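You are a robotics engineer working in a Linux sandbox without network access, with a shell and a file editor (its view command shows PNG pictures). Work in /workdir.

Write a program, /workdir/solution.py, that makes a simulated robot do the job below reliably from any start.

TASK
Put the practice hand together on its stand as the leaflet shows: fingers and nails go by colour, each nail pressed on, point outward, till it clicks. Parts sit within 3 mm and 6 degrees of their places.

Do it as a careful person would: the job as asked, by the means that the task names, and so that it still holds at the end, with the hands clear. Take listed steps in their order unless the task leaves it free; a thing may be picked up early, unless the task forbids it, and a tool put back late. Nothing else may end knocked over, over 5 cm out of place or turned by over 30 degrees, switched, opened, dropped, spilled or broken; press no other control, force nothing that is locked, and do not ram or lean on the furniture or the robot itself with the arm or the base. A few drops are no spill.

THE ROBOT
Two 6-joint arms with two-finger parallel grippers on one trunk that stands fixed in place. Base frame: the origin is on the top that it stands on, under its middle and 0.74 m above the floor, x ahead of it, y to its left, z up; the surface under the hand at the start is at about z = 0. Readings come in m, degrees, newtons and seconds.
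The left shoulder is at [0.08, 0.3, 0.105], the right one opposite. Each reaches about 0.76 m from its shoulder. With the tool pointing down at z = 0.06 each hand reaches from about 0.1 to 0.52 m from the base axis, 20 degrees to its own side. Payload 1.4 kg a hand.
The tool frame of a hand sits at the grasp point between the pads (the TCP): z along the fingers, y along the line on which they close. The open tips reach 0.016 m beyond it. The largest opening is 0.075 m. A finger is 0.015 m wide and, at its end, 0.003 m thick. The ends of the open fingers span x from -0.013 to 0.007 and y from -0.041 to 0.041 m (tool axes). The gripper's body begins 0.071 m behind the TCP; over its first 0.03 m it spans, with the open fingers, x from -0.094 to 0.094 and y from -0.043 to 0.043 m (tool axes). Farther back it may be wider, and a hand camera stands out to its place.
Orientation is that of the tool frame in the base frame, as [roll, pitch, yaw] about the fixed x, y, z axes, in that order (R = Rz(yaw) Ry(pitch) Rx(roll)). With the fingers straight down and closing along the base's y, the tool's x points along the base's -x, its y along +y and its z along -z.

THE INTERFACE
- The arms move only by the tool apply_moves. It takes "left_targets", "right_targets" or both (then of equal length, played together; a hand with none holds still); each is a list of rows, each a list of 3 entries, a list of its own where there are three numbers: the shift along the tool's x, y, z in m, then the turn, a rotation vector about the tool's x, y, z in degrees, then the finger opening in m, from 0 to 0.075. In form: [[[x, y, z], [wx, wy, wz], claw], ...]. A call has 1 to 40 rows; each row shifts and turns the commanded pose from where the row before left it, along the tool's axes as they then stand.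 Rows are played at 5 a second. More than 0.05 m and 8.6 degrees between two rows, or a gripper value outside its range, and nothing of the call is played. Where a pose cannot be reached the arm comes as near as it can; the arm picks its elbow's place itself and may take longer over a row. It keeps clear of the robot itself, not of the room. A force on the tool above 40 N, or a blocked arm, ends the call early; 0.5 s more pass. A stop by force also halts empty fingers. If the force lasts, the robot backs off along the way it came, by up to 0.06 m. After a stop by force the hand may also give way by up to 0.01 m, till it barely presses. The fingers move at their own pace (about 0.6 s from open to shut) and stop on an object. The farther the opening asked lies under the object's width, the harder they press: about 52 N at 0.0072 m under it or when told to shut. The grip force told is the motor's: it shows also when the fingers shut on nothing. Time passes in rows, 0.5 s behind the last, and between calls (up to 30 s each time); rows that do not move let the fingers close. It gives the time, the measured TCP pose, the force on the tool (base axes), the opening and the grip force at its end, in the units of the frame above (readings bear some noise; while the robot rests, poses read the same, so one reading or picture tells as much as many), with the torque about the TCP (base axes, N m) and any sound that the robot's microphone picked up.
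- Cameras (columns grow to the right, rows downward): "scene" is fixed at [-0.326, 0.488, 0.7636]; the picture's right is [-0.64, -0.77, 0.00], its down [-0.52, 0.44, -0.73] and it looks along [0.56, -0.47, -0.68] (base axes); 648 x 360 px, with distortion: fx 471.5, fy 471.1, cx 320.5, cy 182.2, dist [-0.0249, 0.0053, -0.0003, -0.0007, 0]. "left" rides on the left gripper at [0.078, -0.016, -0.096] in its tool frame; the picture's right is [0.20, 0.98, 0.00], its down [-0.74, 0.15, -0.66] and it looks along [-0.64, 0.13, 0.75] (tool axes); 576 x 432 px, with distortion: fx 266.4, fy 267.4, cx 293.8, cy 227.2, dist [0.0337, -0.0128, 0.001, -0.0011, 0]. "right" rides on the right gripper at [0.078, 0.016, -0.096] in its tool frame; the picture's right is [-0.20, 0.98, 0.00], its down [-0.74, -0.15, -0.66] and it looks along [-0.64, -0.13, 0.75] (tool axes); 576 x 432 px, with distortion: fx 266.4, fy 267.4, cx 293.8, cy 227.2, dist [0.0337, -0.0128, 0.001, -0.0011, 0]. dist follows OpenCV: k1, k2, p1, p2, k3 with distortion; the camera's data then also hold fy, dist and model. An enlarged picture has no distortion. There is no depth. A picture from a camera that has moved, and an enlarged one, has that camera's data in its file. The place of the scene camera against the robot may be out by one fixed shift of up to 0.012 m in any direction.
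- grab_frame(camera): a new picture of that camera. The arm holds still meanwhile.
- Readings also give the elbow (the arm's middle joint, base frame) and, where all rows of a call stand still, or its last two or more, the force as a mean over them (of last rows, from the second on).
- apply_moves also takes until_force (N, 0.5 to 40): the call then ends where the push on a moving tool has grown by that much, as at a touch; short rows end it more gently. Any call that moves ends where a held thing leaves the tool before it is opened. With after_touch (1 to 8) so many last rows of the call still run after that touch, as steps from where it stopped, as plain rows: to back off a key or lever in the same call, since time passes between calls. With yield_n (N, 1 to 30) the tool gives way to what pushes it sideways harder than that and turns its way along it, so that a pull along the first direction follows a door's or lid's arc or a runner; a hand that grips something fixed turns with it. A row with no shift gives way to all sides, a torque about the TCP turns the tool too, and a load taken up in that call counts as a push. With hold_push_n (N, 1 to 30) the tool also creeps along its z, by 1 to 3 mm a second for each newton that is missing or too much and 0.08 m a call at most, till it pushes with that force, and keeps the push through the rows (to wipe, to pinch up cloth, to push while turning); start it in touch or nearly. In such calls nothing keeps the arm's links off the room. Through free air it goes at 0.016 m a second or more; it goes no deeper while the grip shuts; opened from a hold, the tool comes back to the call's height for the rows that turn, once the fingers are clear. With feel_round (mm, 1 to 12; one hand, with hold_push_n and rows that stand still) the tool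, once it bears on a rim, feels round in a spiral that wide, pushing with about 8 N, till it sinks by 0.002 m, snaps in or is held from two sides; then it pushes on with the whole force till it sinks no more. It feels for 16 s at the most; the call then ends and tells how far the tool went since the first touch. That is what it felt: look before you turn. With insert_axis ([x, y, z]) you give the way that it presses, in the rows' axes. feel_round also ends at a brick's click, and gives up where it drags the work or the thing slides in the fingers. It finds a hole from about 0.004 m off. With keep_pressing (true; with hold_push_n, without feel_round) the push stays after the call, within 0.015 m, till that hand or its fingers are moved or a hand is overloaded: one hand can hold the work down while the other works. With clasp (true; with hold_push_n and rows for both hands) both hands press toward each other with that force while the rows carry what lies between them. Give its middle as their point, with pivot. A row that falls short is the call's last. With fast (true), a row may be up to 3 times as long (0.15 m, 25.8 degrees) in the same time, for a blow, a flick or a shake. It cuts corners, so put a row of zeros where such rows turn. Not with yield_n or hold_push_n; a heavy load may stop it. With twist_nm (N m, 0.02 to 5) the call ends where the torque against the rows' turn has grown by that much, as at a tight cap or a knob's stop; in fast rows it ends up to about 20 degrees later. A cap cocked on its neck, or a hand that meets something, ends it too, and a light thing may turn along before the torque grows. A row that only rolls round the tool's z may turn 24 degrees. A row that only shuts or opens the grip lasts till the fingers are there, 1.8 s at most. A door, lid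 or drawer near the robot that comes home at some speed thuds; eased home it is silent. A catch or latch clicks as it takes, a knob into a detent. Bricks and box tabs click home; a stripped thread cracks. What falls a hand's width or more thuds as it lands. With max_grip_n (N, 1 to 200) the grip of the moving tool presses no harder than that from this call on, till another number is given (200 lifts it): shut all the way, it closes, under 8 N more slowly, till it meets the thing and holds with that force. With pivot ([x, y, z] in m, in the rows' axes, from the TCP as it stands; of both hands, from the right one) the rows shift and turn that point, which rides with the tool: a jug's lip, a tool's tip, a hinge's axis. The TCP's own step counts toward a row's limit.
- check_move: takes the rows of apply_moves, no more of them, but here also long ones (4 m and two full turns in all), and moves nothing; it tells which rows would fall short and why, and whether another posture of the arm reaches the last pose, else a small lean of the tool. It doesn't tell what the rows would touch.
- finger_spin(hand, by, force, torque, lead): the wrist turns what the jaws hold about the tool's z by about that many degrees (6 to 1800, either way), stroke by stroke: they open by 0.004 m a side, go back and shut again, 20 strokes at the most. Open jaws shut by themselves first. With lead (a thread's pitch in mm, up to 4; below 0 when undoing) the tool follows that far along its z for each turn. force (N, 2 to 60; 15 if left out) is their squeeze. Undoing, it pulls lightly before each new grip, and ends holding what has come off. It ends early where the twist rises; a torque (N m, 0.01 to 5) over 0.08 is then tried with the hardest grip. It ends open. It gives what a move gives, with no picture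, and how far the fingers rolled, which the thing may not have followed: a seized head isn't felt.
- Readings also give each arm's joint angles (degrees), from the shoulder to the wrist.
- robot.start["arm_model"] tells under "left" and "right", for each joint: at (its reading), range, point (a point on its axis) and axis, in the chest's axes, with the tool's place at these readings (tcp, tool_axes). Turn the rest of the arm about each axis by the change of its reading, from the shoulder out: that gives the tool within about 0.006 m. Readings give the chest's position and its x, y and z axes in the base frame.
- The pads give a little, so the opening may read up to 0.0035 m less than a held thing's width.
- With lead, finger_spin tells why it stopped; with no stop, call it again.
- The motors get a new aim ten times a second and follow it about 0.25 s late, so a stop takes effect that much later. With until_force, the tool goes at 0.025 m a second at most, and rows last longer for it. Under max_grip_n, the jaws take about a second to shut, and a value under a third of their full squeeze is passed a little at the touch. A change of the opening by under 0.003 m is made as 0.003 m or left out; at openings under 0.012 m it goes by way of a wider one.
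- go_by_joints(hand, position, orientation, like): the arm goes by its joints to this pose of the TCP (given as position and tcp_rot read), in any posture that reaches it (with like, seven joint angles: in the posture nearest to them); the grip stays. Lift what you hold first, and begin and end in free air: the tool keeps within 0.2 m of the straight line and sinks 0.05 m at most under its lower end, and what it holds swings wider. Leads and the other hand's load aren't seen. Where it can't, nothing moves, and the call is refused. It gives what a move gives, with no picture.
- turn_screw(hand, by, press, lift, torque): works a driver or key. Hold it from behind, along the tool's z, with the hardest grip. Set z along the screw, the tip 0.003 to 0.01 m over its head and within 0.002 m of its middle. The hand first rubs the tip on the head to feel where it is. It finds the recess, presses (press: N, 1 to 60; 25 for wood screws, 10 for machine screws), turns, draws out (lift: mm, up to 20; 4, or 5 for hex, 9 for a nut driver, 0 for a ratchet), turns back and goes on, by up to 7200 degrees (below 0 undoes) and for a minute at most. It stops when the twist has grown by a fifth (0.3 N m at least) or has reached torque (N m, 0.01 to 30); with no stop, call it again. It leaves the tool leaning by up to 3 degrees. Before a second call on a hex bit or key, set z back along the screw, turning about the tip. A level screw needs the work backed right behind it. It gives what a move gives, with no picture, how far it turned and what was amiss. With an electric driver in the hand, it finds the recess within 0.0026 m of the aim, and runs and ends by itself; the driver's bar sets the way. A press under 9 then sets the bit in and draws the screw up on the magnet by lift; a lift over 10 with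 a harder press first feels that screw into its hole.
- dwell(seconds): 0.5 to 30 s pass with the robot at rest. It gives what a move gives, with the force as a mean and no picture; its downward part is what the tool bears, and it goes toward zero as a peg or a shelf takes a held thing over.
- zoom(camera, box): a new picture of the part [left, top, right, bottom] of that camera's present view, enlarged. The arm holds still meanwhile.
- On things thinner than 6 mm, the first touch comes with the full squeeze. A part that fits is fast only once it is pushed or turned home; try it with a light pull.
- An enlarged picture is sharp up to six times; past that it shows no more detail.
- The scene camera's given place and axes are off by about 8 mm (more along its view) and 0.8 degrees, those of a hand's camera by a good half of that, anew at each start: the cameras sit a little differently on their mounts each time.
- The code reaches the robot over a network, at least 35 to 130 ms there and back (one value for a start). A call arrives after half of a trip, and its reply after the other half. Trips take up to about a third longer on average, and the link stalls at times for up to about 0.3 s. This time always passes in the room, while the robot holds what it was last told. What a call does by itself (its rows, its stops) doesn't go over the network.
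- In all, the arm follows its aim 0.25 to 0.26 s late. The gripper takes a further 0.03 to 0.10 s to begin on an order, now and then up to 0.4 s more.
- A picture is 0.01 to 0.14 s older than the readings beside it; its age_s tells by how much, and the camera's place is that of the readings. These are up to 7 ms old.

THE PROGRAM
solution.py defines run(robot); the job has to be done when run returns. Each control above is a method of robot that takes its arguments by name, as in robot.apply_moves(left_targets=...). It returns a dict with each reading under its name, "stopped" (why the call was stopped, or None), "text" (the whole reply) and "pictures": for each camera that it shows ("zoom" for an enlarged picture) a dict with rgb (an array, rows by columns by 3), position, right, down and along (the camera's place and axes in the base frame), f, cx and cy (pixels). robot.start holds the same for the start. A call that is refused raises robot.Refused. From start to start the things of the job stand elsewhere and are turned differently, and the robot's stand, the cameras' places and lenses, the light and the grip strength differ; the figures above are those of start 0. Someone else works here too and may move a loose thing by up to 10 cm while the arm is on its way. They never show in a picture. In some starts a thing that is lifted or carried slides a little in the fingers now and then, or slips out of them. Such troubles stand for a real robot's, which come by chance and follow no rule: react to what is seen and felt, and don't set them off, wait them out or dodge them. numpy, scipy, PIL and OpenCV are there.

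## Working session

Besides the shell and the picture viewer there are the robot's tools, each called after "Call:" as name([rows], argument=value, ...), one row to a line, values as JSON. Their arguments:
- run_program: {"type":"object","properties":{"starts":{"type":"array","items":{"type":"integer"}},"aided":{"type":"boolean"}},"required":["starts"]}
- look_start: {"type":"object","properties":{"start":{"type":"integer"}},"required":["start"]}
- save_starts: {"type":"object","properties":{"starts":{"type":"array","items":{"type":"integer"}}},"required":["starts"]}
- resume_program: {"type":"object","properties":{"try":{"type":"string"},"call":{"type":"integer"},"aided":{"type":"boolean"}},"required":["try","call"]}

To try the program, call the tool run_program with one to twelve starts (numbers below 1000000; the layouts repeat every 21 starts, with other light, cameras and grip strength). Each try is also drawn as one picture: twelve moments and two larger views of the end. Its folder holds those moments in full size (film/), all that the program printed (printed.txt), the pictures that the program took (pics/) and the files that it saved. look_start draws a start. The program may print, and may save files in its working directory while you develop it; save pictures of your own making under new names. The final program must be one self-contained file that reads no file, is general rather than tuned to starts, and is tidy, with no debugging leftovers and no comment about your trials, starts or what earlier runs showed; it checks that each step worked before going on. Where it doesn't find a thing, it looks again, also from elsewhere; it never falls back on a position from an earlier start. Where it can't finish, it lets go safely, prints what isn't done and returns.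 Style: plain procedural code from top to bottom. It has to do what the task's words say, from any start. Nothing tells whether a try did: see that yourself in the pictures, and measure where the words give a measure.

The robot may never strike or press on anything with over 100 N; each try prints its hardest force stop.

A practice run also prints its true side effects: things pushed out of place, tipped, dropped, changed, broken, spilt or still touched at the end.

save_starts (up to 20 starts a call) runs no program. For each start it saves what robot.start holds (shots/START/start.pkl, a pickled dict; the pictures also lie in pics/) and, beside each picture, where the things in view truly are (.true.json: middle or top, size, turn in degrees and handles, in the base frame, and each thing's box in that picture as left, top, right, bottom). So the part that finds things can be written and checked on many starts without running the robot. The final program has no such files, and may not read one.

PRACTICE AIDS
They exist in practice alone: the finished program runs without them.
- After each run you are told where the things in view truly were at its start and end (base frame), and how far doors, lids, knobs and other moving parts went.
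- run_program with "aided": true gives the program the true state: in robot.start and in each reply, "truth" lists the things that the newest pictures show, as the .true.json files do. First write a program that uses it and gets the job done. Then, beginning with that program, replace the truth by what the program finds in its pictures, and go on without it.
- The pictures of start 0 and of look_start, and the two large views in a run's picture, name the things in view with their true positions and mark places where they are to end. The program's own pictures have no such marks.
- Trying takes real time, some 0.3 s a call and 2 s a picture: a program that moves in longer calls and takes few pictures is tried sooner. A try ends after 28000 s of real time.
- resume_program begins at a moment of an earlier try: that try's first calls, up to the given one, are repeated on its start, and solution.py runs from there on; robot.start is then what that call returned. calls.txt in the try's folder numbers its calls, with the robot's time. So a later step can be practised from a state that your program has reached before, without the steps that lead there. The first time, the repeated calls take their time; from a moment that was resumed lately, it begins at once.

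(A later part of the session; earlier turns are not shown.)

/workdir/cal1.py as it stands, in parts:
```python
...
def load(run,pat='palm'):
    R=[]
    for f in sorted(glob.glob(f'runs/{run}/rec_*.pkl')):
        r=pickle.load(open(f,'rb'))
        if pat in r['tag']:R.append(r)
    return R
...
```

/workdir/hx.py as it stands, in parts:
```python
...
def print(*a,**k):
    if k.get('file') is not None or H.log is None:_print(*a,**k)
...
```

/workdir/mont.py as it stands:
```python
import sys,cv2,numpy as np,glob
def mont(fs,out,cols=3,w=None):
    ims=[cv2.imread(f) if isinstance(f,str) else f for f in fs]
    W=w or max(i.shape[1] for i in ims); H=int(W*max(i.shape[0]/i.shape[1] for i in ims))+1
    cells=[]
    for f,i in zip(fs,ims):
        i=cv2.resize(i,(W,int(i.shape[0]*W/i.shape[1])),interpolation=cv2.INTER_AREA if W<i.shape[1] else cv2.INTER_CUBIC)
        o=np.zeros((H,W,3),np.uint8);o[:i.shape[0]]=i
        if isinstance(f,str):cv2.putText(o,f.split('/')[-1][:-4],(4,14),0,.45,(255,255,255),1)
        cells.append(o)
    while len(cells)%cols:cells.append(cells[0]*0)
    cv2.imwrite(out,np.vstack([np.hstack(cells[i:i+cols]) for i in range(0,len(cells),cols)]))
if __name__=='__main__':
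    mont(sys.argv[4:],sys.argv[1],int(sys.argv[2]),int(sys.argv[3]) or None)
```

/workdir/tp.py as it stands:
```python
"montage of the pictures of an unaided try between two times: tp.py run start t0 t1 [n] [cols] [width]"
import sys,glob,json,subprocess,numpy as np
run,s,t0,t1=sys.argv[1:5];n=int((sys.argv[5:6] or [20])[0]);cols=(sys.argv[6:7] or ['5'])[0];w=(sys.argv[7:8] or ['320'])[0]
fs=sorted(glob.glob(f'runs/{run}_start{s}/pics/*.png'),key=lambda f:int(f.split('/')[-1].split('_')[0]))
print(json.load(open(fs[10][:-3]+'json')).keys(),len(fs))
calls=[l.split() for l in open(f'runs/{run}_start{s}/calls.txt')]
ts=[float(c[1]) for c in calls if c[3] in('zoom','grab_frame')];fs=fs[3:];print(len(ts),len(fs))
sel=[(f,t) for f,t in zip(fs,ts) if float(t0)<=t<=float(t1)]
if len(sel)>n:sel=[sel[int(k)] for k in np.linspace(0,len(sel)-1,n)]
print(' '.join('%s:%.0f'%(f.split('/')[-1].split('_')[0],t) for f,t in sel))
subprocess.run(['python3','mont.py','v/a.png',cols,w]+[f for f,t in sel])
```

View /workdir/v/a.png

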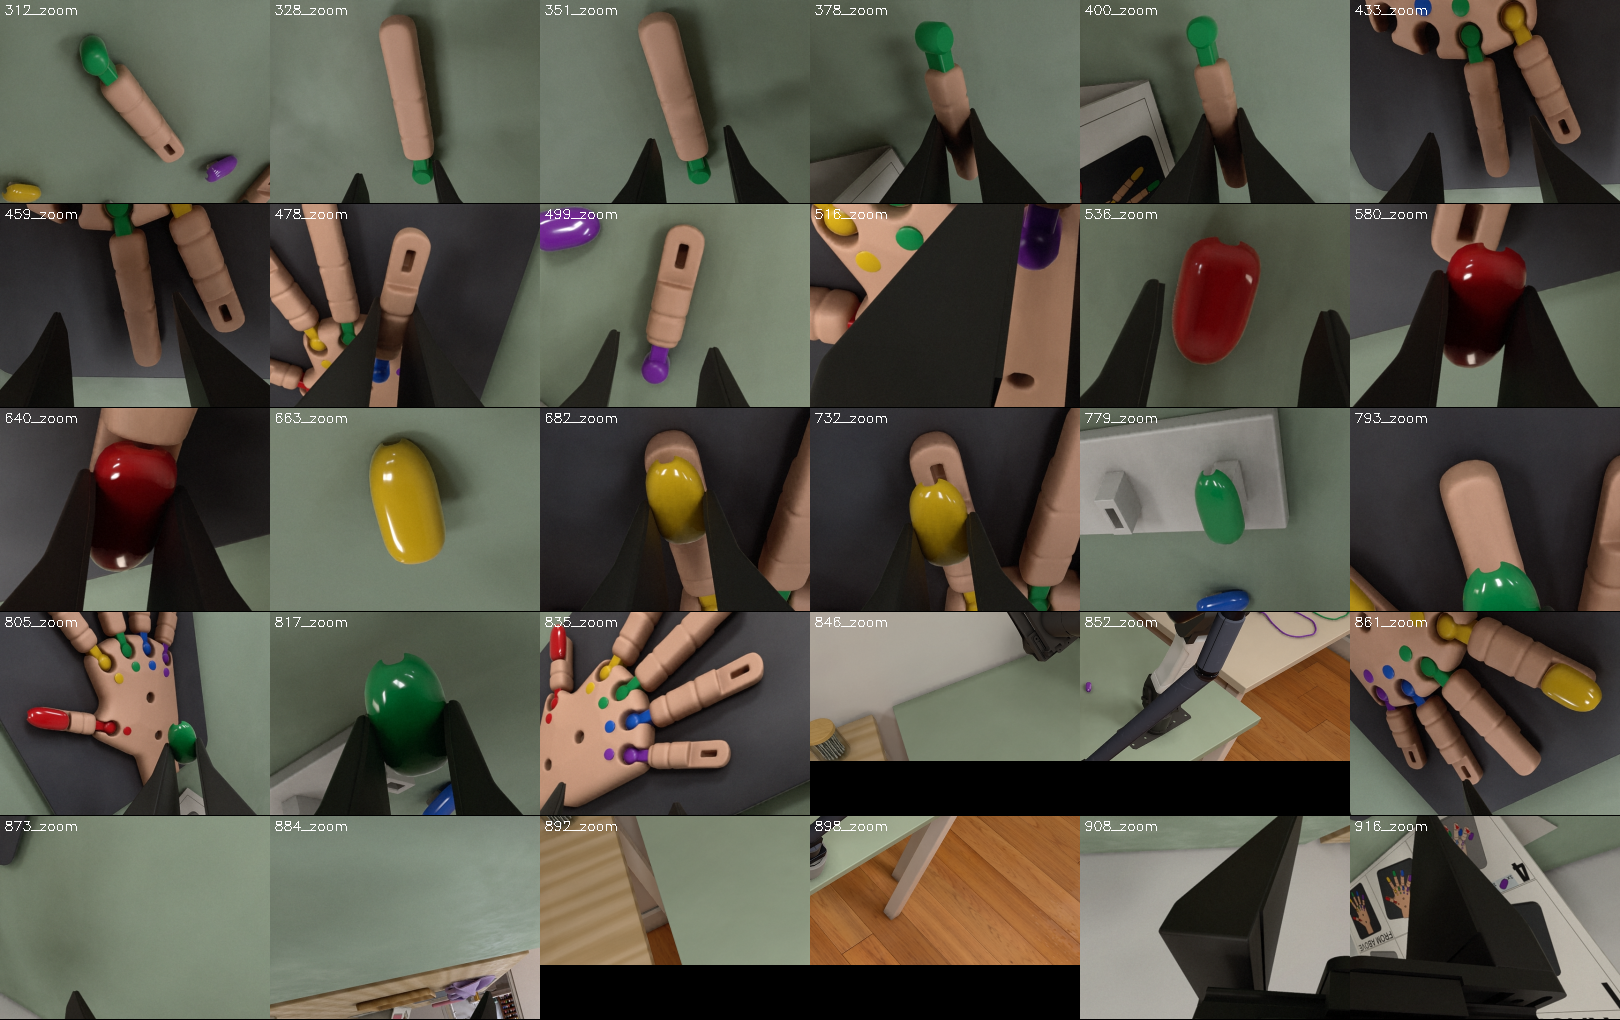

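```bash
cd /workdir && python3 tp.py 075 586 345 445 36 9 190; cp v/a.png v/b.png; python3 tp.py 075 586 1100 2420 54 9 190
```

```text
dict_keys(['position', 'right', 'down', 'along', 'f', 'cx', 'cy', 'age_s']) 1070
1067 1067
314:348 316:349 325:362 326:362 328:369 331:370 336:376 338:380 346:389 349:393 351:394 356:400 358:403 368:413 372:423 374:424 378:430 380:432 388:441 390:443
dict_keys(['position', 'right', 'down', 'along', 'f', 'cx', 'cy', 'age_s']) 1070
1067 1067
918:1101 926:1114 940:1138 956:1152 988:1177 1012:1195 1051:1227 1086:1258 1105:1290 1129:1307 1169:1340 1208:1371 1244:1407 1261:1437 1293:1460 1325:1487 1349:1506 1381:1532 1395:1544 1424:1567 1469:1608 1492:1641 1514:1657 1542:1681 1568:1702 1603:1747 1622:1765 1655:1805 1678:1828 1728:1867 1758:1892 1793:1921 1824:1964 1850:1988 1883:2014 1916:2040 1959:2076 1993:2113 2009:2144 2019:2168 2024:2168 2030:2176 2044:2203 2066:2229 2085:2253 2126:2294 2149:2337 2186:2368 2192:2372 2199:2379 2208:2400 2214:2407 2219:2407 2227:2418
```

View /workdir/v/b.png

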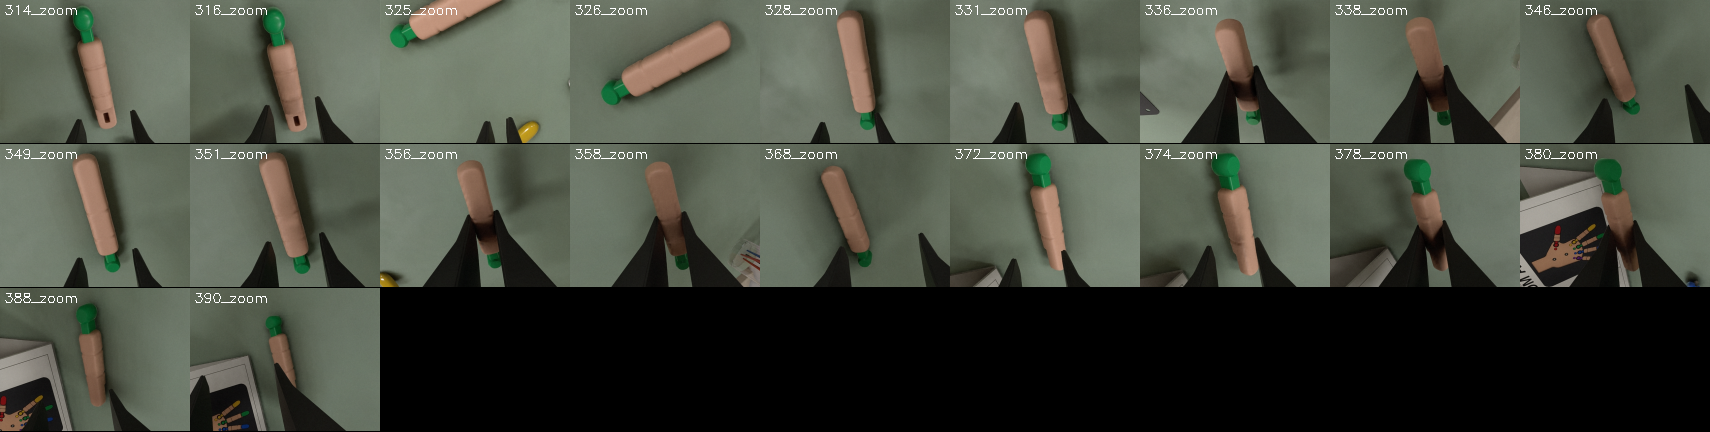

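View /workdir/v/a.png

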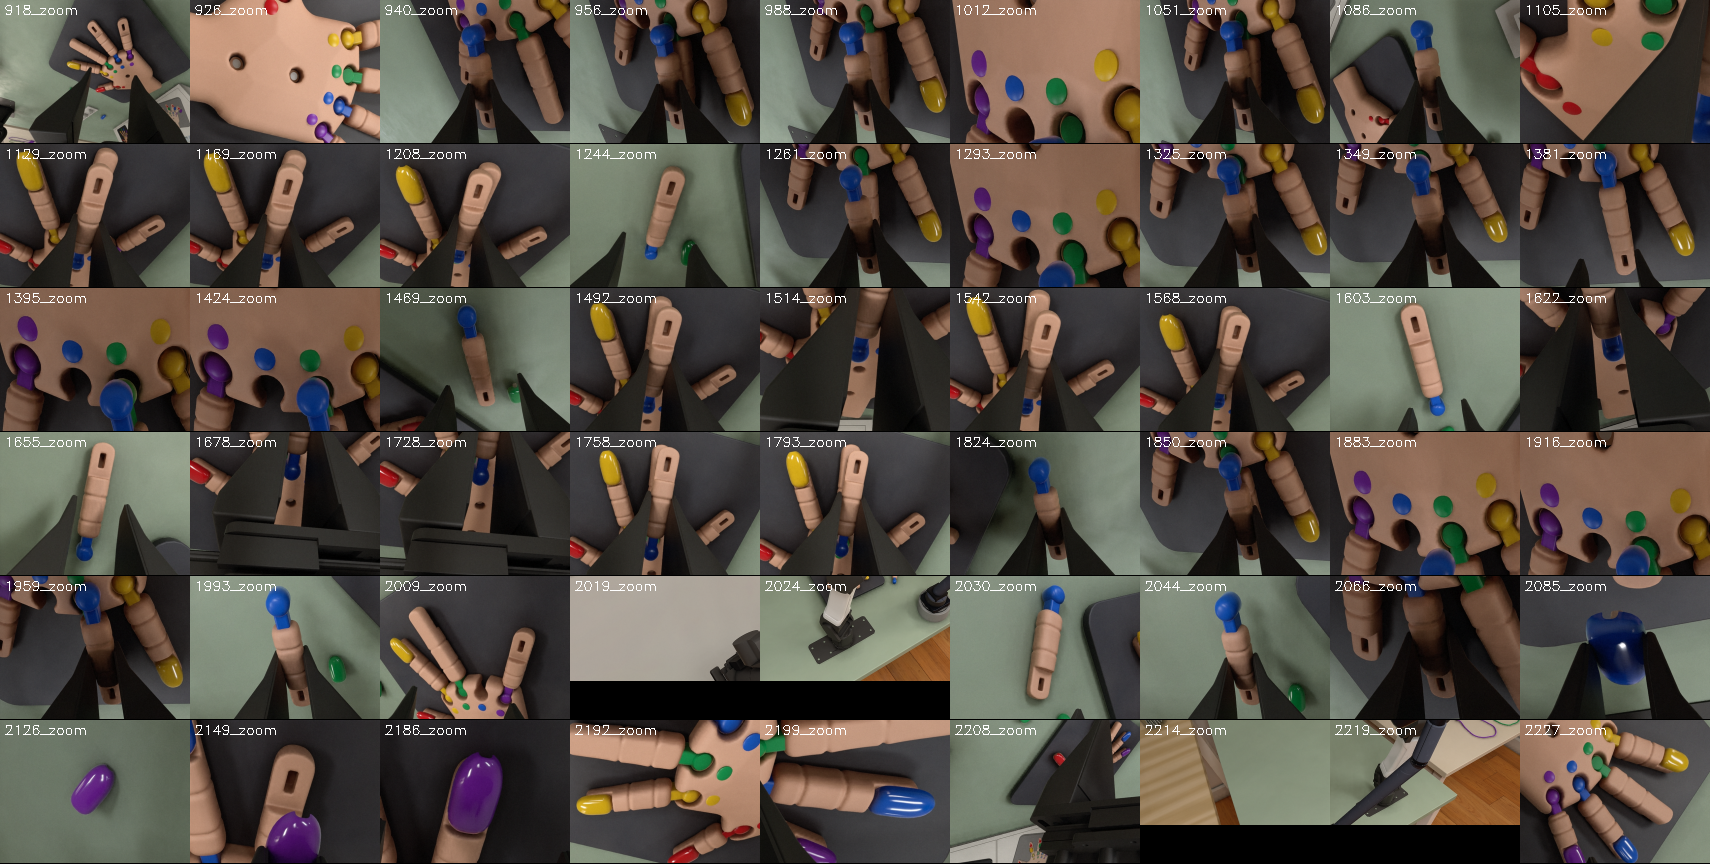

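```bash
cd /workdir && cat src/80_planning.py src/86_helping.py
```

```text
# ---------------------------------------------------------------- choosing grasps
# Few grasps reach both where a part lies and its seat. Where none does, the part is put down on a
# free spot and taken anew, by either hand. Costs count in such steps.

STANDOFF = 0.06
PAD = np.array([1.1, 0, 9.5]) * MM
# By kind: the part's width, its weight and the jaws' squeeze in N; how far it is lifted, how high it
# hovers before it is seated, how far it may then be rolled, the point of it that goes in first,
# and how closely its seat holds it.
HANDLING = {
    "palm": Record(width=0.046, weight=1.4, squeeze=30, rise=0.03, hover=0.0235, roll=6 * DEG, key=(0, 0, 0),
                   fit=certainty(0.6, 0.6, 0.15, 0.15, 0.15, 1)),
    "finger": Record(width=0.017, weight=0.1, squeeze=30, rise=0.03, hover=0.025, roll=16 * DEG, key=(0, 0, 0),
                     fit=certainty(0.7, 0.7, 0.15, 0.3, 0.5, np.inf)),
    "nail": Record(width=0.015, weight=0.0, squeeze=50, rise=0.024, hover=0.0093, roll=2.5 * DEG,
                   key=(0, TAB_MIDDLE * MM, -TAB_DEPTH * MM), fit=certainty(0.5, 0.7, 2, 3, 3, 4))}


def opening_for(width):
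    return 1.28 * width + 7 * MM


def jaw_poses(turns, tilts, leans, width):
    """Tool poses round a thing of some width at the origin, with the jaws' lowest corner level with it.

    A tilt is about the closing line and lifts the camera; a lean is across it and lifts one jaw.
    """
    depth = 6 * MM * (np.cos(tilts) + np.abs(np.sin(tilts)))
    height = np.abs(np.sin(leans)) * width / 2
    return shift(z=height) @ spin(Z, turns) @ spin(X, leans) @ shift(z=depth) @ DOWN @ spin(Y, tilts) @ shift(*-PAD)


def grasps_of(body):
    """Tool poses in a part's frame that take it across its width, and what each costs for its lean."""
    if body.kind == "palm":
        places, most_tilt, most_lean = (-45, -54, -62), 36, 0
    elif body.kind == "finger":
        places, most_tilt, most_lean = (0.55 * SLOT_PLACES[body.colour] + 3,), 36, 32
    else:
        places, most_tilt, most_lean = (-2.5,), 54, 24
    places, turns, tilts, leans = combinations(places, (-90, 90), np.arange(-most_tilt, most_tilt + 1, 9),
                                               np.arange(-most_lean, most_lean + 1, 8))
    floors = np.minimum(0.8 - 0.2 * np.abs(leans), -0.4) - np.abs(tilts) / 60 if body.kind == "nail" else 2.5
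    tools = shift(0, places * MM, floors * MM) @ jaw_poses(turns * DEG, tilts * DEG, leans * DEG, HANDLING[body.kind].width)
    gripper = carry(tools, np.vstack([jaw_points(HANDLING[body.kind].width + 5 * MM), GRIPPER_POINTS]))
    fits = (gap_to_solids(body.shape.solids, gripper) > 0).all(-1) | (body.kind != "palm")
    costs = (0.4 * np.abs(leans / 8) ** 3 if body.kind == "nail" else (leans / 20) ** 2) + np.abs(places - places[0]) / 60
    return Record(tools=tools[fits], costs=costs[fits])


def setbacks_near(arm, tools):
    """How many setbacks an arm has had in the present step at about these tool poses."""
    differences = [tools - failure for failure in arm.failures]
    return sum(np.exp(-(length(each[..., :3, 3]) / 0.03) ** 2 - (each[..., :3, :3] ** 2).sum((-2, -1)) / 0.2)
               for each in differences)


def strain(room, arm, body, tools, reserve=0.0, shut=False):
    """What it costs an arm to work on a part at tool poses: endless where it is out of reach or blocked.

    It costs more near poses at which the arm has had a setback.
    """
    flat, handling = tools.reshape(-1, 4, 4), HANDLING[body.kind]
    q = readings_for(arm, np.stack([flat, raised(flat, handling.rise)]))
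    spare = joint_room(q).min(0) + reserve
    gaps, opening = np.full((2, len(flat)), -1.0), arm.gape if arm.load is body else opening_for(handling.width)
    for index in np.array_split(np.flatnonzero(spare > 0), len(flat) // 4000 + 1):
        gaps[:, index] = clearance(room, arm, q[0, index], 0.0 if shut else opening) + reserve / DEG * MM
    costs = np.exp(-np.abs(spare) / (3 * DEG)) + 0.5 * np.exp(-np.abs(gaps[0]) / (1.5 * MM)) + (gaps[1] < 0)
    costs += 0.3 * ((np.arcsin(flat[:, Z, X]) - 8 * DEG) / (40 * DEG)) ** 4
    setbacks = setbacks_near(arm, flat)
    costs += setbacks * np.maximum(setbacks, 1)
    return np.where(gaps[0] > 0, costs, np.inf).reshape(tools.shape[:-2])


def seat_of(body):
    return place_of(body.parent) @ body.seat


def seats_for(body):
    """The seat on the parent, also rolled a little either way, and what each roll costs."""
    handling, shares = HANDLING[body.kind], np.linspace(-1, 1, 5)
    key = shift(*handling.key)
    return body.seat @ key @ spin(Y, shares * handling.roll) @ inverse(key), 1.2 * shares ** 2


def seat_costs(room, arm, body, grasps, reserve=0.0):
    """What it costs an arm to seat a part that it holds by any of some grasps (seats x grasps).

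    The camera should see the palm's or the finger's seat. How a nail lies in the jaws shows only from low down,
    and best from behind it.
    """
    seats, costs = seats_for(body)
    tools = (place_of(body.parent) @ seats)[:, None] @ grasps
    tilts, leans = np.arcsin(grasps[:, Z, X]), np.arcsin(grasps[:, Z, Y])
    in_front = grasps[:, Y, X] > 0
    if body.kind == "nail":
        too_high = np.maximum(tilts / DEG - np.where(in_front, -9, 4), 0) / 9
        blind = np.where(in_front, 0.2 + 3 * too_high ** 2, 0.6 * too_high ** 2)
        awkward = (tilts / (32 * DEG)) ** 2 + (leans / (18 * DEG)) ** 4
    else:
        blind = 0.4 * (in_front != (body.kind == "palm"))
        awkward = 0.3 * (((tilts - 5 * DEG) / (28 * DEG)) ** 2 + (leans / (20 * DEG)) ** 4)
    return costs[:, None] + blind + awkward + strain(room, arm, body, tools, reserve)


def family_of(job, body):
    """A body and all that sits on it."""
    return [body] + [each for part in job.things if part.parent is body and part.seated for each in family_of(job, part)]


def free_spots(job, room, body, count):
    """Poses in which a part could lie on bare table, well away from all else."""
    crowded = cv2.dilate((room.heights > 0).astype(np.uint8), disc(0.016 / FINE)[1])
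    crowded |= cv2.distanceTransform(job.table.astype(np.uint8), cv2.DIST_L2, 5) * FINE < 0.05
    crowded |= cv2.distanceTransform((room.heights < 0.04).astype(np.uint8), cv2.DIST_L2, 5) * FINE < 0.07
    places = map_points(FINE)[crowded == 0]
    reach = np.min([length(places - arm.foot) for arm in job.arms], 0)
    places = places[(reach > 0.18) & (reach < 0.55)]
    places = places[job.random.integers(len(places), size=6 * count)]
    spots = shift(*places.T) @ spin(Z, job.random.uniform(-np.pi, np.pi, len(places))) @ rests_of(body)[0]
    return spots[crowded[cells_of(carry(spots, body.shape.points), FINE)].max(-1) == 0][:count]


def plan_for(job, body):
    """What it costs to finish a part from each grasp of each arm, and from each of some free spots."""
    grasps, family = grasps_of(body), family_of(job, body)
    room, seat_room = survey_room(job, family), survey_room(job, family + [body.parent] * (body.kind == "nail"))
    spots = free_spots(job, room, body, 60000 // len(grasps.tools))[:600]
    held = np.array([seat_costs(seat_room, arm, body, grasps.tools).min(0) for arm in job.arms])
    at_spots = np.stack([strain(room, arm, body, spots[:, None] @ grasps.tools) for arm in job.arms], 1)
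    for _ in range(3):
        lying = np.sort((at_spots + grasps.costs + held).reshape(len(spots), -1), 1)[:, :2].mean(1) + 1
        held = np.minimum(held, (at_spots + lying[:, None, None]).min(0))
    return Record(room=room, seat_room=seat_room, grasps=grasps.tools, spots=spots, held=held + grasps.costs, lying=lying)


def ways_down(plan, body):
    """Poses in which a held part could be put down, as it usually lies or else rolled, and what each then costs."""
    rolls = np.arange(-174, 181, 6) if body.kind != "palm" else np.zeros(0)
    rests = np.vstack([rests_of(body)[:1], rolled(body, rolls)])
    poses = (plan.spots @ inverse(rests[0]))[:, None] @ rests
    costs = np.minimum(plan.lying, 50 * length(plan.spots[:, :3, 3]))[:, None] + np.r_[0, 1.5 + np.abs(rolls) / 5]
    return poses.reshape(-1, 4, 4), costs.ravel()


def cheapest(job, costs, grasps):
    """The arm and the grasp with the least cost."""
    which, grasp = np.unravel_index(costs.argmin(), costs.shape)
    if not np.isfinite(costs[which, grasp]):
        raise Setback("neither arm can reach")
    return job.arms[which], grasps[grasp]


# ---------------------------------------------------------------- parts that lie badly

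def tab_grasps():
    """Tool poses that take a nail that lies on its back by its tab, and what each costs."""
    turns, tilts, leans = combinations((-90, 90), np.arange(-27, 28, 9), (-8, 0, 8))
    tools = shift(0, TAB_MIDDLE * MM, -MM) @ spin(Y, np.pi) @ jaw_poses(turns * DEG, tilts * DEG, leans * DEG, 0.01)
    return tools, (tilts / 20) ** 2 + (leans / 16) ** 2


def rolling_grasps(body):
    """Tool poses that take a finger from above that lies on its side or back, and what each costs.

    Without a tilt the tool can be leant farthest, to put the finger down more upright.
    """
    axis, grasps = shift(z=middle_of(body)[Z]), grasps_of(body)
    tools = axis @ spin(Y, np.arctan2(body.pose[Z, X], body.pose[Z, Z])) @ inverse(axis) @ grasps.tools
    return tools, 4 * grasps.costs + 8 * np.abs(grasps.tools[:, Z, X] + 0.1)


def meeting(job, plan, giver, taker):
    """Where a held nail can change hands, as low over the table as may be, and the grasp by which it is then taken."""
    def free(arm, tools, others):
        q = readings_for(arm, np.array([tools, tools @ shift(z=-STANDOFF)]))
        usable = joint_room(q).min(0) > 6 * DEG
        q, others = q[0, usable], np.broadcast_to(others, usable.shape + others.shape[-2:])[usable]
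        usable[usable] = (clearance(plan.room, arm, q, 0.025, wide=True)[1] > 0.025) & (gap_to_arm(arm, q, others) > 0.01)
        return usable

    body, count, kept = giver.load, 60000, np.zeros((0, 4, 4))
    facing = (body.pose @ plan.grasps)[:, Z, Z]
    suits = (facing < np.cos(125 * DEG)) & (np.abs(plan.grasps[:, Z, Y]) < 0.01)
    grasps, costs = plan.grasps[suits], plan.held[job.arms.index(taker)][suits] + 2 * facing[suits]
    for _ in range(5):
        places = job.random.uniform((0.2, -0.3, 0.06), (0.6, 0.3, 0.36), (count, 3))
        fresh = nudged(shift(*places.T), np.c_[0 * places, Rotation.random(count, random_state=job.random).as_rotvec()])
        varied = nudged(np.repeat(kept, 100, 0), job.random.normal(0, spread(20, 20, 20, 7, 7, 7), (100 * len(kept), 6)))
        poses = np.vstack([kept, varied, fresh])
        poses = poses[free(giver, poses @ inverse(body.pose), arm_balls(taker, taker.q)[0])]
        giving = arm_balls(giver, readings_for(giver, poses @ inverse(body.pose)))[0][:, None, :-3]
        totals = np.where(free(taker, poses[:, None] @ grasps, giving), costs + 25 * poses[:, None, Z, 3], np.inf)
        kept = poses[np.argsort(totals.min(1))[:20]]
    if not np.isfinite(totals).any():
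        raise Setback("the hands cannot meet")
    pose, grasp = np.unravel_index(totals.argmin(), totals.shape)
    return poses[pose], grasps[grasp]


def hand_over(job, plan, giver):
    """Hand a nail that is held by its tab to the other arm, which takes it as usual."""
    body, taker = giver.load, other_arm(job, giver)
    park(job, taker)
    pose, grasp = meeting(job, plan, giver, taker)
    travel(job, giver, readings_for(giver, pose @ inverse(body.pose)))
    check_load(job, giver)
    taker.grip = opening_for(HANDLING["nail"].width)
    travel(job, taker, readings_for(taker, place_of(body) @ grasp @ shift(z=-STANDOFF)))
    for back in (0.025, 0.001):
        expect(job, taker, body)
        glide(job, taker, place_of(body) @ grasp @ shift(z=-back), 0.006)
    look_at(job, taker.camera, body)
    home_in(job, taker, PAD, carry(place_of(body) @ grasp, [PAD])[0], 0.5 * MM)
    take_hold(job, taker, body, HANDLING["nail"].width)
    giver.load = None
    set_opening(job, giver, (TAB_WIDTH + 2.5) * MM)
    glide(job, giver, tool_pose(giver) @ shift(z=-STANDOFF), 0.006)
    check_load(job, taker)


PINCH_DROP = 0.013
DRAG_FORCE = 12
EASY_REACH = 0.6


def pinch_sites(body):
    """Frames in a part, with y across two sides that face away from each other; its width, and the most slant, at each."""
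    across, upright = spin(Z, np.pi / 2), spin(X, np.pi / 2)
    if body.kind == "palm":
        sites = [((x, y, 12), spin(Z, (angle + 90) * DEG), width, 55 if width < 10 else 35) for x, y, angle, width in PALM_PINCHES]
    elif body.kind == "finger":
        sites = [((0, share * SLOT_PLACES[body.colour], 7.7), turn, width, 35)
                 for share in (0.5, 0.7) for turn, width in ((across, 17), (upright, 15.4))]
    else:
        sites = [((0, 0, 1.5), np.eye(4), 27.7, 35), ((0, -2.5, 1), across, 15.3, 25),
                 ((0, TAB_MIDDLE, -3), across, TAB_WIDTH, 20), ((0, TAB_MIDDLE, 0.3), upright, 12.2, 15)]
    frames = [shift(*np.array(place) * MM) @ turn @ spin(Z, half) for place, turn, _, _ in sites for half in (0, np.pi)]
    widths, limits = np.repeat([site[2:] for site in sites], 2, 0).T
    return np.array(frames), widths * MM, limits * DEG


def gap_to_part(body, points):
    """How far points lie outside a part, where the palm's sockets and their slots count as outside."""
    gaps = gap_to_solids(body.shape.solids, points)
    for colour in COLOURS if body.kind == "palm" else ():
        x, y, _ = np.moveaxis(carry(inverse(seat_on_palm(colour)), points), -1, 0)
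        gaps = np.max([gaps, SOCKET_RADIUS * MM - np.hypot(x, y), np.minimum(SOCKET_MOUTH * MM / 2 - np.abs(x), y)], 0)
    return gaps


def pinch_merits(room, arm, body, tools, widths, openings, slants, limits):
    """The least of the margins by which pinches can be made, in mm or degrees; tools are in the part's frame."""
    q = readings_for(arm, np.array([body.pose, raised(body.pose, PINCH_DROP)])[:, None, None] @ tools)
    merits = joint_room(q).min(0) / DEG - 100
    usable = merits > -100
    tools, openings = tools[usable], openings[usable]
    widths, slants, limits = (each[usable] for each in np.broadcast_arrays(widths, slants, limits))
    bites = carry(tools, PAD + np.multiply.outer(widths / 2 - 2.5 * MM, [(0, -1, 0), (0, 1, 0)]))
    openings = np.array([openings, widths / np.cos(slants) + 7 * MM])
    jaws = carry(tools, jaw_points(openings))
    higher_tip = np.max([carry(body.pose, jaw)[..., Z].min(-1) for jaw in np.split(jaws[0], 2, 1)], 0)
    margins = np.array([merits[usable] + 100, clearance(room, arm, q[0, usable], openings[0])[0] / MM + 1,
                        gap_to_part(body, jaws).min((0, 2)) / MM, 0.5 - gap_to_part(body, bites).max(-1) / MM,
                        (0.8 * corners_of(body)[:, Z].max() - higher_tip) / MM, (limits - slants) / (10 * DEG)])
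    merits[usable] = -np.log(np.exp(-np.maximum(margins, -80)).sum(0))
    return merits


def best_pinch(job, room, arm, body):
    """Search every site for its best pinch, by keeping the better ones of many and varying them. Failed ones rank lower."""
    sites, widths, limits = (each[:, None] for each in pinch_sites(body))
    low, high = np.array([(-10 * MM, -6 * MM, -0.8, -0.8, -np.pi, 7 * MM), (10 * MM, 6 * MM, 0.8, 0.8, np.pi, 16 * MM)])
    trials = job.random.uniform(low, high, (len(sites), 1500, 6))
    for share in np.geomspace(0.15, 0.01, 12):
        along, up, turns, leans, tilts, spare = np.moveaxis(trials, -1, 0)
        slants = np.hypot(turns, leans)
        openings = np.minimum(widths / np.cos(slants) + spare, WIDE_OPEN)
        tools = sites @ shift(along, 0, up) @ spin(Z, turns) @ spin(X, leans) @ spin(Y, tilts + np.pi) @ shift(*-PAD)
        merits = pinch_merits(room, arm, body, tools, widths, openings, slants, limits)
        ranks = merits - 1.5 * np.tanh(setbacks_near(arm, body.pose @ tools) / 3)
        kept = np.take_along_axis(trials, np.argsort(-ranks)[:, :12, None], 1)
        steps = job.random.normal(0, share, (len(sites), 240, 6)) * np.minimum(high - low, 1.2)
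        trials = np.hstack([kept, np.clip(np.repeat(kept, 20, 1) + steps, low, high)])
    best = np.unravel_index(ranks.argmax(), ranks.shape)
    return Record(arm=arm, merit=merits[best], rank=ranks[best], site=sites[best[0], 0], grasp=tools[best], opening=openings[best])


def slides_for(job, room, body):
    """The shifts along clear stretches of table that begin a part's way to an arm, and how much each gains."""
    crowded = cv2.dilate(((room.heights > 0) | ~job.table).astype(np.uint8), disc(12 * MM / FINE)[1])
    crowded |= cv2.distanceTransform((room.heights < 0.04).astype(np.uint8), cv2.DIST_L2, 5) * FINE < 0.03
    places, place = map_points(COARSE), body.pose[:3, 3]
    tolls = crowded[cells_of(places[:, :, None] + carry(body.pose, body.shape.points) - place, FINE)].mean(-1)
    distances = np.min([length(places - arm.foot) for arm in job.arms], 0)
    near = 0.635 - 0.01 * sum(len(arm.failures) for arm in job.arms)
    to_go = 0.3 * np.maximum(distances, 0.5) + 1.5 * np.maximum(distances - near, 0) + 2 * tolls
    for _ in range(50):
        to_go = np.minimum(to_go, -grey_dilation(-to_go, structure=-0.2 * COARSE * np.sqrt(disc(1)[0])) + 0.1 * tolls)
    angles, spans = combinations(np.arange(0, 360, 5) * DEG, np.linspace(0, 0.16, 9))
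    slides = spans[:, None] * np.c_[np.cos(angles), np.sin(angles), 0 * spans]
    swept = cells_of(place + np.multiply.outer(np.linspace(0.1, 1.1, 12), slides), COARSE)
    costs = to_go[cells_of(place + slides, COARSE)] + spans * (0.1 + 20 * tolls[swept].mean(0))
    gains = costs[0] - costs
    return slides[gains > 0.004], gains[gains > 0.004]


def lies_far_out(job, body):
    """Whether a small part lies on the table at the end of the arms' reach. Setbacks draw that line in, and strokes push it out."""
    beyond = min(length((body.pose[:3, 3] - arm.foot)[:2]) - EASY_REACH + 0.01 * min(len(arm.failures), 6) for arm in job.arms)
    return body is not job.palm and corners_of(body)[:, Z].min() < 4 * MM and beyond > 4 * MM * body.strokes


def rake(job, plan, body):
    """Draw a part nearer by a stroke with the flat of the shut jaws; false if no arm can.

    The more they lean, the sooner they ride over it. The straighter the elbow, the less the arm does as it is told.
    """
    corners, middle = corners_of(body), carry(body.pose, [middle_of(body)])[0] * (1, 1, 0)
    slides, gains = slides_for(job, plan.room, body)
    if not len(slides):
        return False
    which, leans, rolls = combinations(np.arange(len(slides)), np.arange(22, 60, 3) * DEG, (-np.pi / 2, np.pi / 2))
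    slides, ways = slides[which], unit(slides[which])
    behind = ((corners - middle) @ ways.T - np.outer(corners[:, Z], np.tan(leans + 10 * DEG))).min(0) - 6 * MM
    tools = spin(Z, np.arctan2(ways[:, Y], ways[:, X])) @ spin(Y, leans) @ spin(Z, rolls) @ DOWN @ shift(2 * MM, 0, -TIP[Z])
    tools = shift(*(middle + behind[:, None] * ways + 2 * MM * UP).T) @ tools
    along = shift(*np.multiply.outer(np.linspace(0, 1, 5), slides).transpose(2, 0, 1)) @ tools
    costs = np.array([strain(plan.room, arm, body, along, shut=True).sum(0) - 30 * gains[which] + 7 * leans
                      + np.exp((38 * DEG - np.nan_to_num(readings_for(arm, tools)[:, 2])) / (6 * DEG)) for arm in job.arms])
    if not np.isfinite(costs).any():
        return False
    arm, best = cheapest(job, costs, np.arange(len(tools)))
    say('rake', arm.side, slides[best] * 1000, 'lean %.0f roll %.0f cost %.1f' % (leans[best] / DEG, rolls[best] / DEG, costs.min()), readings_for(arm, tools[best]) / DEG, tr(body))
    reach_down(job, arm, body, inverse(body.pose) @ tools[best], 0.0, 4 * MM)
    start, body.seen, body.strokes = tool_pose(arm), False, body.strokes + 1
    say('raking', spot_at(arm, TIP) * 1000, tr(body))
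    glide(job, arm, shift(*slides[best]) @ start, 0.006, free=False)
    say('raked', spot_at(arm, TIP) * 1000, tr(body))
    assume(job, body, shift(*slides[best] / 2) @ body.pose, spread(20, 20, 1, 5, 5, 20))
    rise(job, arm, 0.04)
    return True


def drag(job, plan, palm, slide):
    """Slide the palm to a better place, with a corner of the shut jaws pressed into one of its holes."""
    count, room = 20000, survey_room(job)
    turns, leans, rolls = job.random.uniform((-np.pi, 0, -np.pi), (np.pi, 62 * DEG, np.pi), (count, 3)).T
    tools = spin(Z, turns) @ spin(X, leans) @ spin(Z, rolls) @ DOWN
    ends = carry(tools, jaw_points(0.0))
    ends = ends[np.arange(count), ends[..., Z].argmin(1)]
    tools = shift(0, job.random.choice(HOLES, count) * MM, (PALM_TOP - 2) * MM) @ shift(*-ends.T) @ tools
    along = shift(*np.outer(slide, (0, 0.5, 1)))[:, None] @ palm.pose @ tools
    costs = [strain(room, arm, palm, raised(along[0], 3 * MM), JOINT_RESERVE / 2, shut=True)
             + strain(plan.room, arm, palm, along[1:], JOINT_RESERVE / 2, shut=True).sum(0) for arm in job.arms]
    arm, tool = cheapest(job, costs + 4 * np.maximum(tools[:, Z, X], -0.5), tools)
    say('drag', arm.side, slide * 1000, euler(tool), tr(palm))
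    reach_down(job, arm, palm, tool, 0.0, 6 * MM)
    start, palm.seen, job.stand.seen = tool_pose(arm), False, False
    end, way = shift(*slide) @ start, unit(slide)
    for pull in (0, 2):
        push(job, arm, [start] * 2, TIP, pull * way - DRAG_FORCE * UP)
    say('pressed', tr(palm), spot_at(arm, TIP) * 1000)
    push(job, arm, line_between(start, end, 0.005), TIP, 3 * way - DRAG_FORCE * UP)
    say('dragged', tr(palm), spot_at(arm, TIP) * 1000)
    for pull in np.arange(4, 10):
        if (end - tool_pose(arm))[:3, 3] @ way > 8 * MM:
            push(job, arm, [end] * 2, TIP, pull * way - DRAG_FORCE * UP)
            say('pulled', pull, tr(palm), spot_at(arm, TIP) * 1000)
    push(job, arm, [tool_pose(arm)] * 2, TIP, 0 * UP)
    assume(job, palm, shift(*(tool_pose(arm) - start)[:2, 3]) @ palm.pose, spread(25, 25, 1, 1, 1, 15))
    rise(job, arm, 0.04)


def pinch(job, plan, body):
    """Pick up a part that no usual grasp reaches by any piece of it, just to put it down elsewhere.

    Small parts are pinched gently: squeezed hard at a slant, they would shoot away.
    """
    best = max((best_pinch(job, plan.room, arm, body) for arm in job.arms), key=lambda each: each.rank)
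    say('pinch', best.arm.side, 'merit %.1f opening %.0f' % (best.merit, best.opening * 1000), euler(best.grasp), carry(best.grasp, [PAD]) * 1000)
    doubtful = best.merit < 1.2 + len(best.arm.failures) / 2
    slides, gains = slides_for(job, plan.room, body) if body is job.palm and doubtful else ((), ())
    if len(slides):
        drag(job, plan, body, slides[gains.argmax()])
        return
    if best.merit < -2.5:
        raise Setback(f"the {body.name} is out of reach")
    arm = best.arm
    reach_down(job, arm, body, best.grasp, best.opening, PINCH_DROP if body.kind == "palm" else 0)
    say('down', mmdeg(step_between(body.pose @ best.grasp, tool_pose(arm))), tr(body))
    if spot_at(arm, PAD)[Z] - carry(body.pose @ best.grasp, [PAD])[0, Z] > 4 * MM:
        raise Setback(f"the jaws stand on the {body.name}")
    shut_on(job, arm, body, 2 * MM, best.opening, 50 if body.kind == "palm" else 6)
    square_up(body, best.site)
    arm.misses = 50
    rise(job, arm, HANDLING[body.kind].rise)
    check_load(job, arm)
    say('lifted', tr(body), best.arm.opening * 1000)
```

```bash
cd /workdir && python3 - <<'E'
import json,numpy as np
for n in (326,328,331,336,338,346,349,351,356,358,368,372,374,378,380,388,390):
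    j=json.load(open(f'runs/075_start586/pics/{n}_zoom.json'));print(n,np.round(j['position'],3),np.round(j['right'],2),np.round(j['along'],2))
E
python3 tp.py 075 585 1180 2740 63 9 190 | tail -1; cp v/a.png v/b.png; python3 tp.py 075 592 1760 2620 63 9 190 | tail -1
```

```text
326 [ 0.179 -0.249  0.201] [0.45 0.9  0.02] [ 0.71 -0.34 -0.61]
328 [ 0.254 -0.223  0.159] [ 0.98 -0.21 -0.04] [-0.19 -0.75 -0.64]
331 [ 0.255 -0.222  0.133] [ 0.98 -0.21 -0.05] [-0.2  -0.75 -0.63]
336 [ 0.258 -0.222  0.13 ] [ 0.97 -0.22 -0.07] [-0.21 -0.75 -0.62]
338 [ 0.44  -0.156  0.162] [ 0.64 -0.29  0.71] [ 0.28 -0.78 -0.56]
346 [ 0.429 -0.15   0.156] [ 0.63 -0.29  0.72] [ 0.29 -0.77 -0.56]
349 [ 0.496 -0.162  0.173] [ 0.93 -0.29  0.22] [-0.06 -0.71 -0.7 ]
351 [ 0.499 -0.163  0.147] [ 0.93 -0.29  0.22] [-0.06 -0.72 -0.69]
356 [ 0.499 -0.162  0.15 ] [ 0.93 -0.29  0.21] [-0.07 -0.71 -0.7 ]
358 [ 0.423 -0.148  0.164] [ 0.71 -0.07  0.7 ] [ 0.48 -0.67 -0.56]
368 [ 0.412 -0.149  0.154] [ 0.7  -0.08  0.71] [ 0.48 -0.68 -0.55]
372 [ 0.474 -0.31   0.168] [-0.98  0.05 -0.2 ] [ 0.18  0.7  -0.69]
374 [ 0.478 -0.308  0.144] [-0.98  0.04 -0.17] [ 0.16  0.69 -0.71]
378 [ 0.481 -0.308  0.147] [-0.99  0.04 -0.14] [ 0.13  0.69 -0.72]
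380 [ 0.438 -0.272  0.158] [-0.79 -0.06 -0.61] [ 0.34  0.79 -0.52]
388 [ 0.427 -0.275  0.154] [-0.78 -0.05 -0.63] [ 0.36  0.79 -0.5 ]
390 [ 0.383 -0.241  0.188] [-0.69  0.09 -0.72] [ 0.66  0.48 -0.58]
926:1185 931:1186 937:1193 960:1233 997:1274 1038:1310 1050:1339 1059:1356 1076:1386 1086:1407 1096:1438 1105:1457 1118:1487 1125:1501 1135:1526 1146:1555 1155:1576 1168:1599 1189:1638 1206:1670 1217:1695 1228:1723 1238:1745 1245:1758 1251:1759 1261:1783 1281:1814 1294:1848 1309:1880 1327:1913 1343:1946 1362:1976 1374:2012 1386:2033 1395:2059 1403:2077 1409:2078 1422:2108 1441:2141 1456:2183 1465:2198 1470:2199 1481:2228 1503:2258 1514:2285 1529:2328 1540:2364 1547:2376 1554:2381 1563:2402 1584:2433 1599:2477 1619:2501 1628:2524 1652:2558 1677:2585 1682:2586 1692:2606 1714:2634 1768:2687 1811:2728 1816:2729 1824:2738
1302:1761 1304:1765 1308:1774 1316:1784 1325:1793 1330:1804 1343:1825 1347:1849 1361:1864 1373:1876 1377:1892 1381:1896 1385:1909 1393:1920 1395:1925 1399:1934 1407:1955 1409:1961 1413:1966 1430:2006 1432:2009 1436:2017 1442:2035 1444:2041 1448:2045 1464:2071 1472:2085 1476:2101 1484:2109 1488:2126 1490:2128 1498:2137 1512:2167 1515:2180 1526:2191 1531:2216 1533:2217 1544:2236 1555:2250 1561:2271 1563:2273 1575:2292 1579:2294 1590:2302 1615:2334 1620:2356 1628:2376 1638:2399 1641:2401 1650:2425 1654:2432 1658:2442 1662:2454 1678:2476 1683:2498 1693:2518 1695:2520 1699:2534 1703:2538 1707:2547 1713:2570 1723:2596 1733:2618
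```

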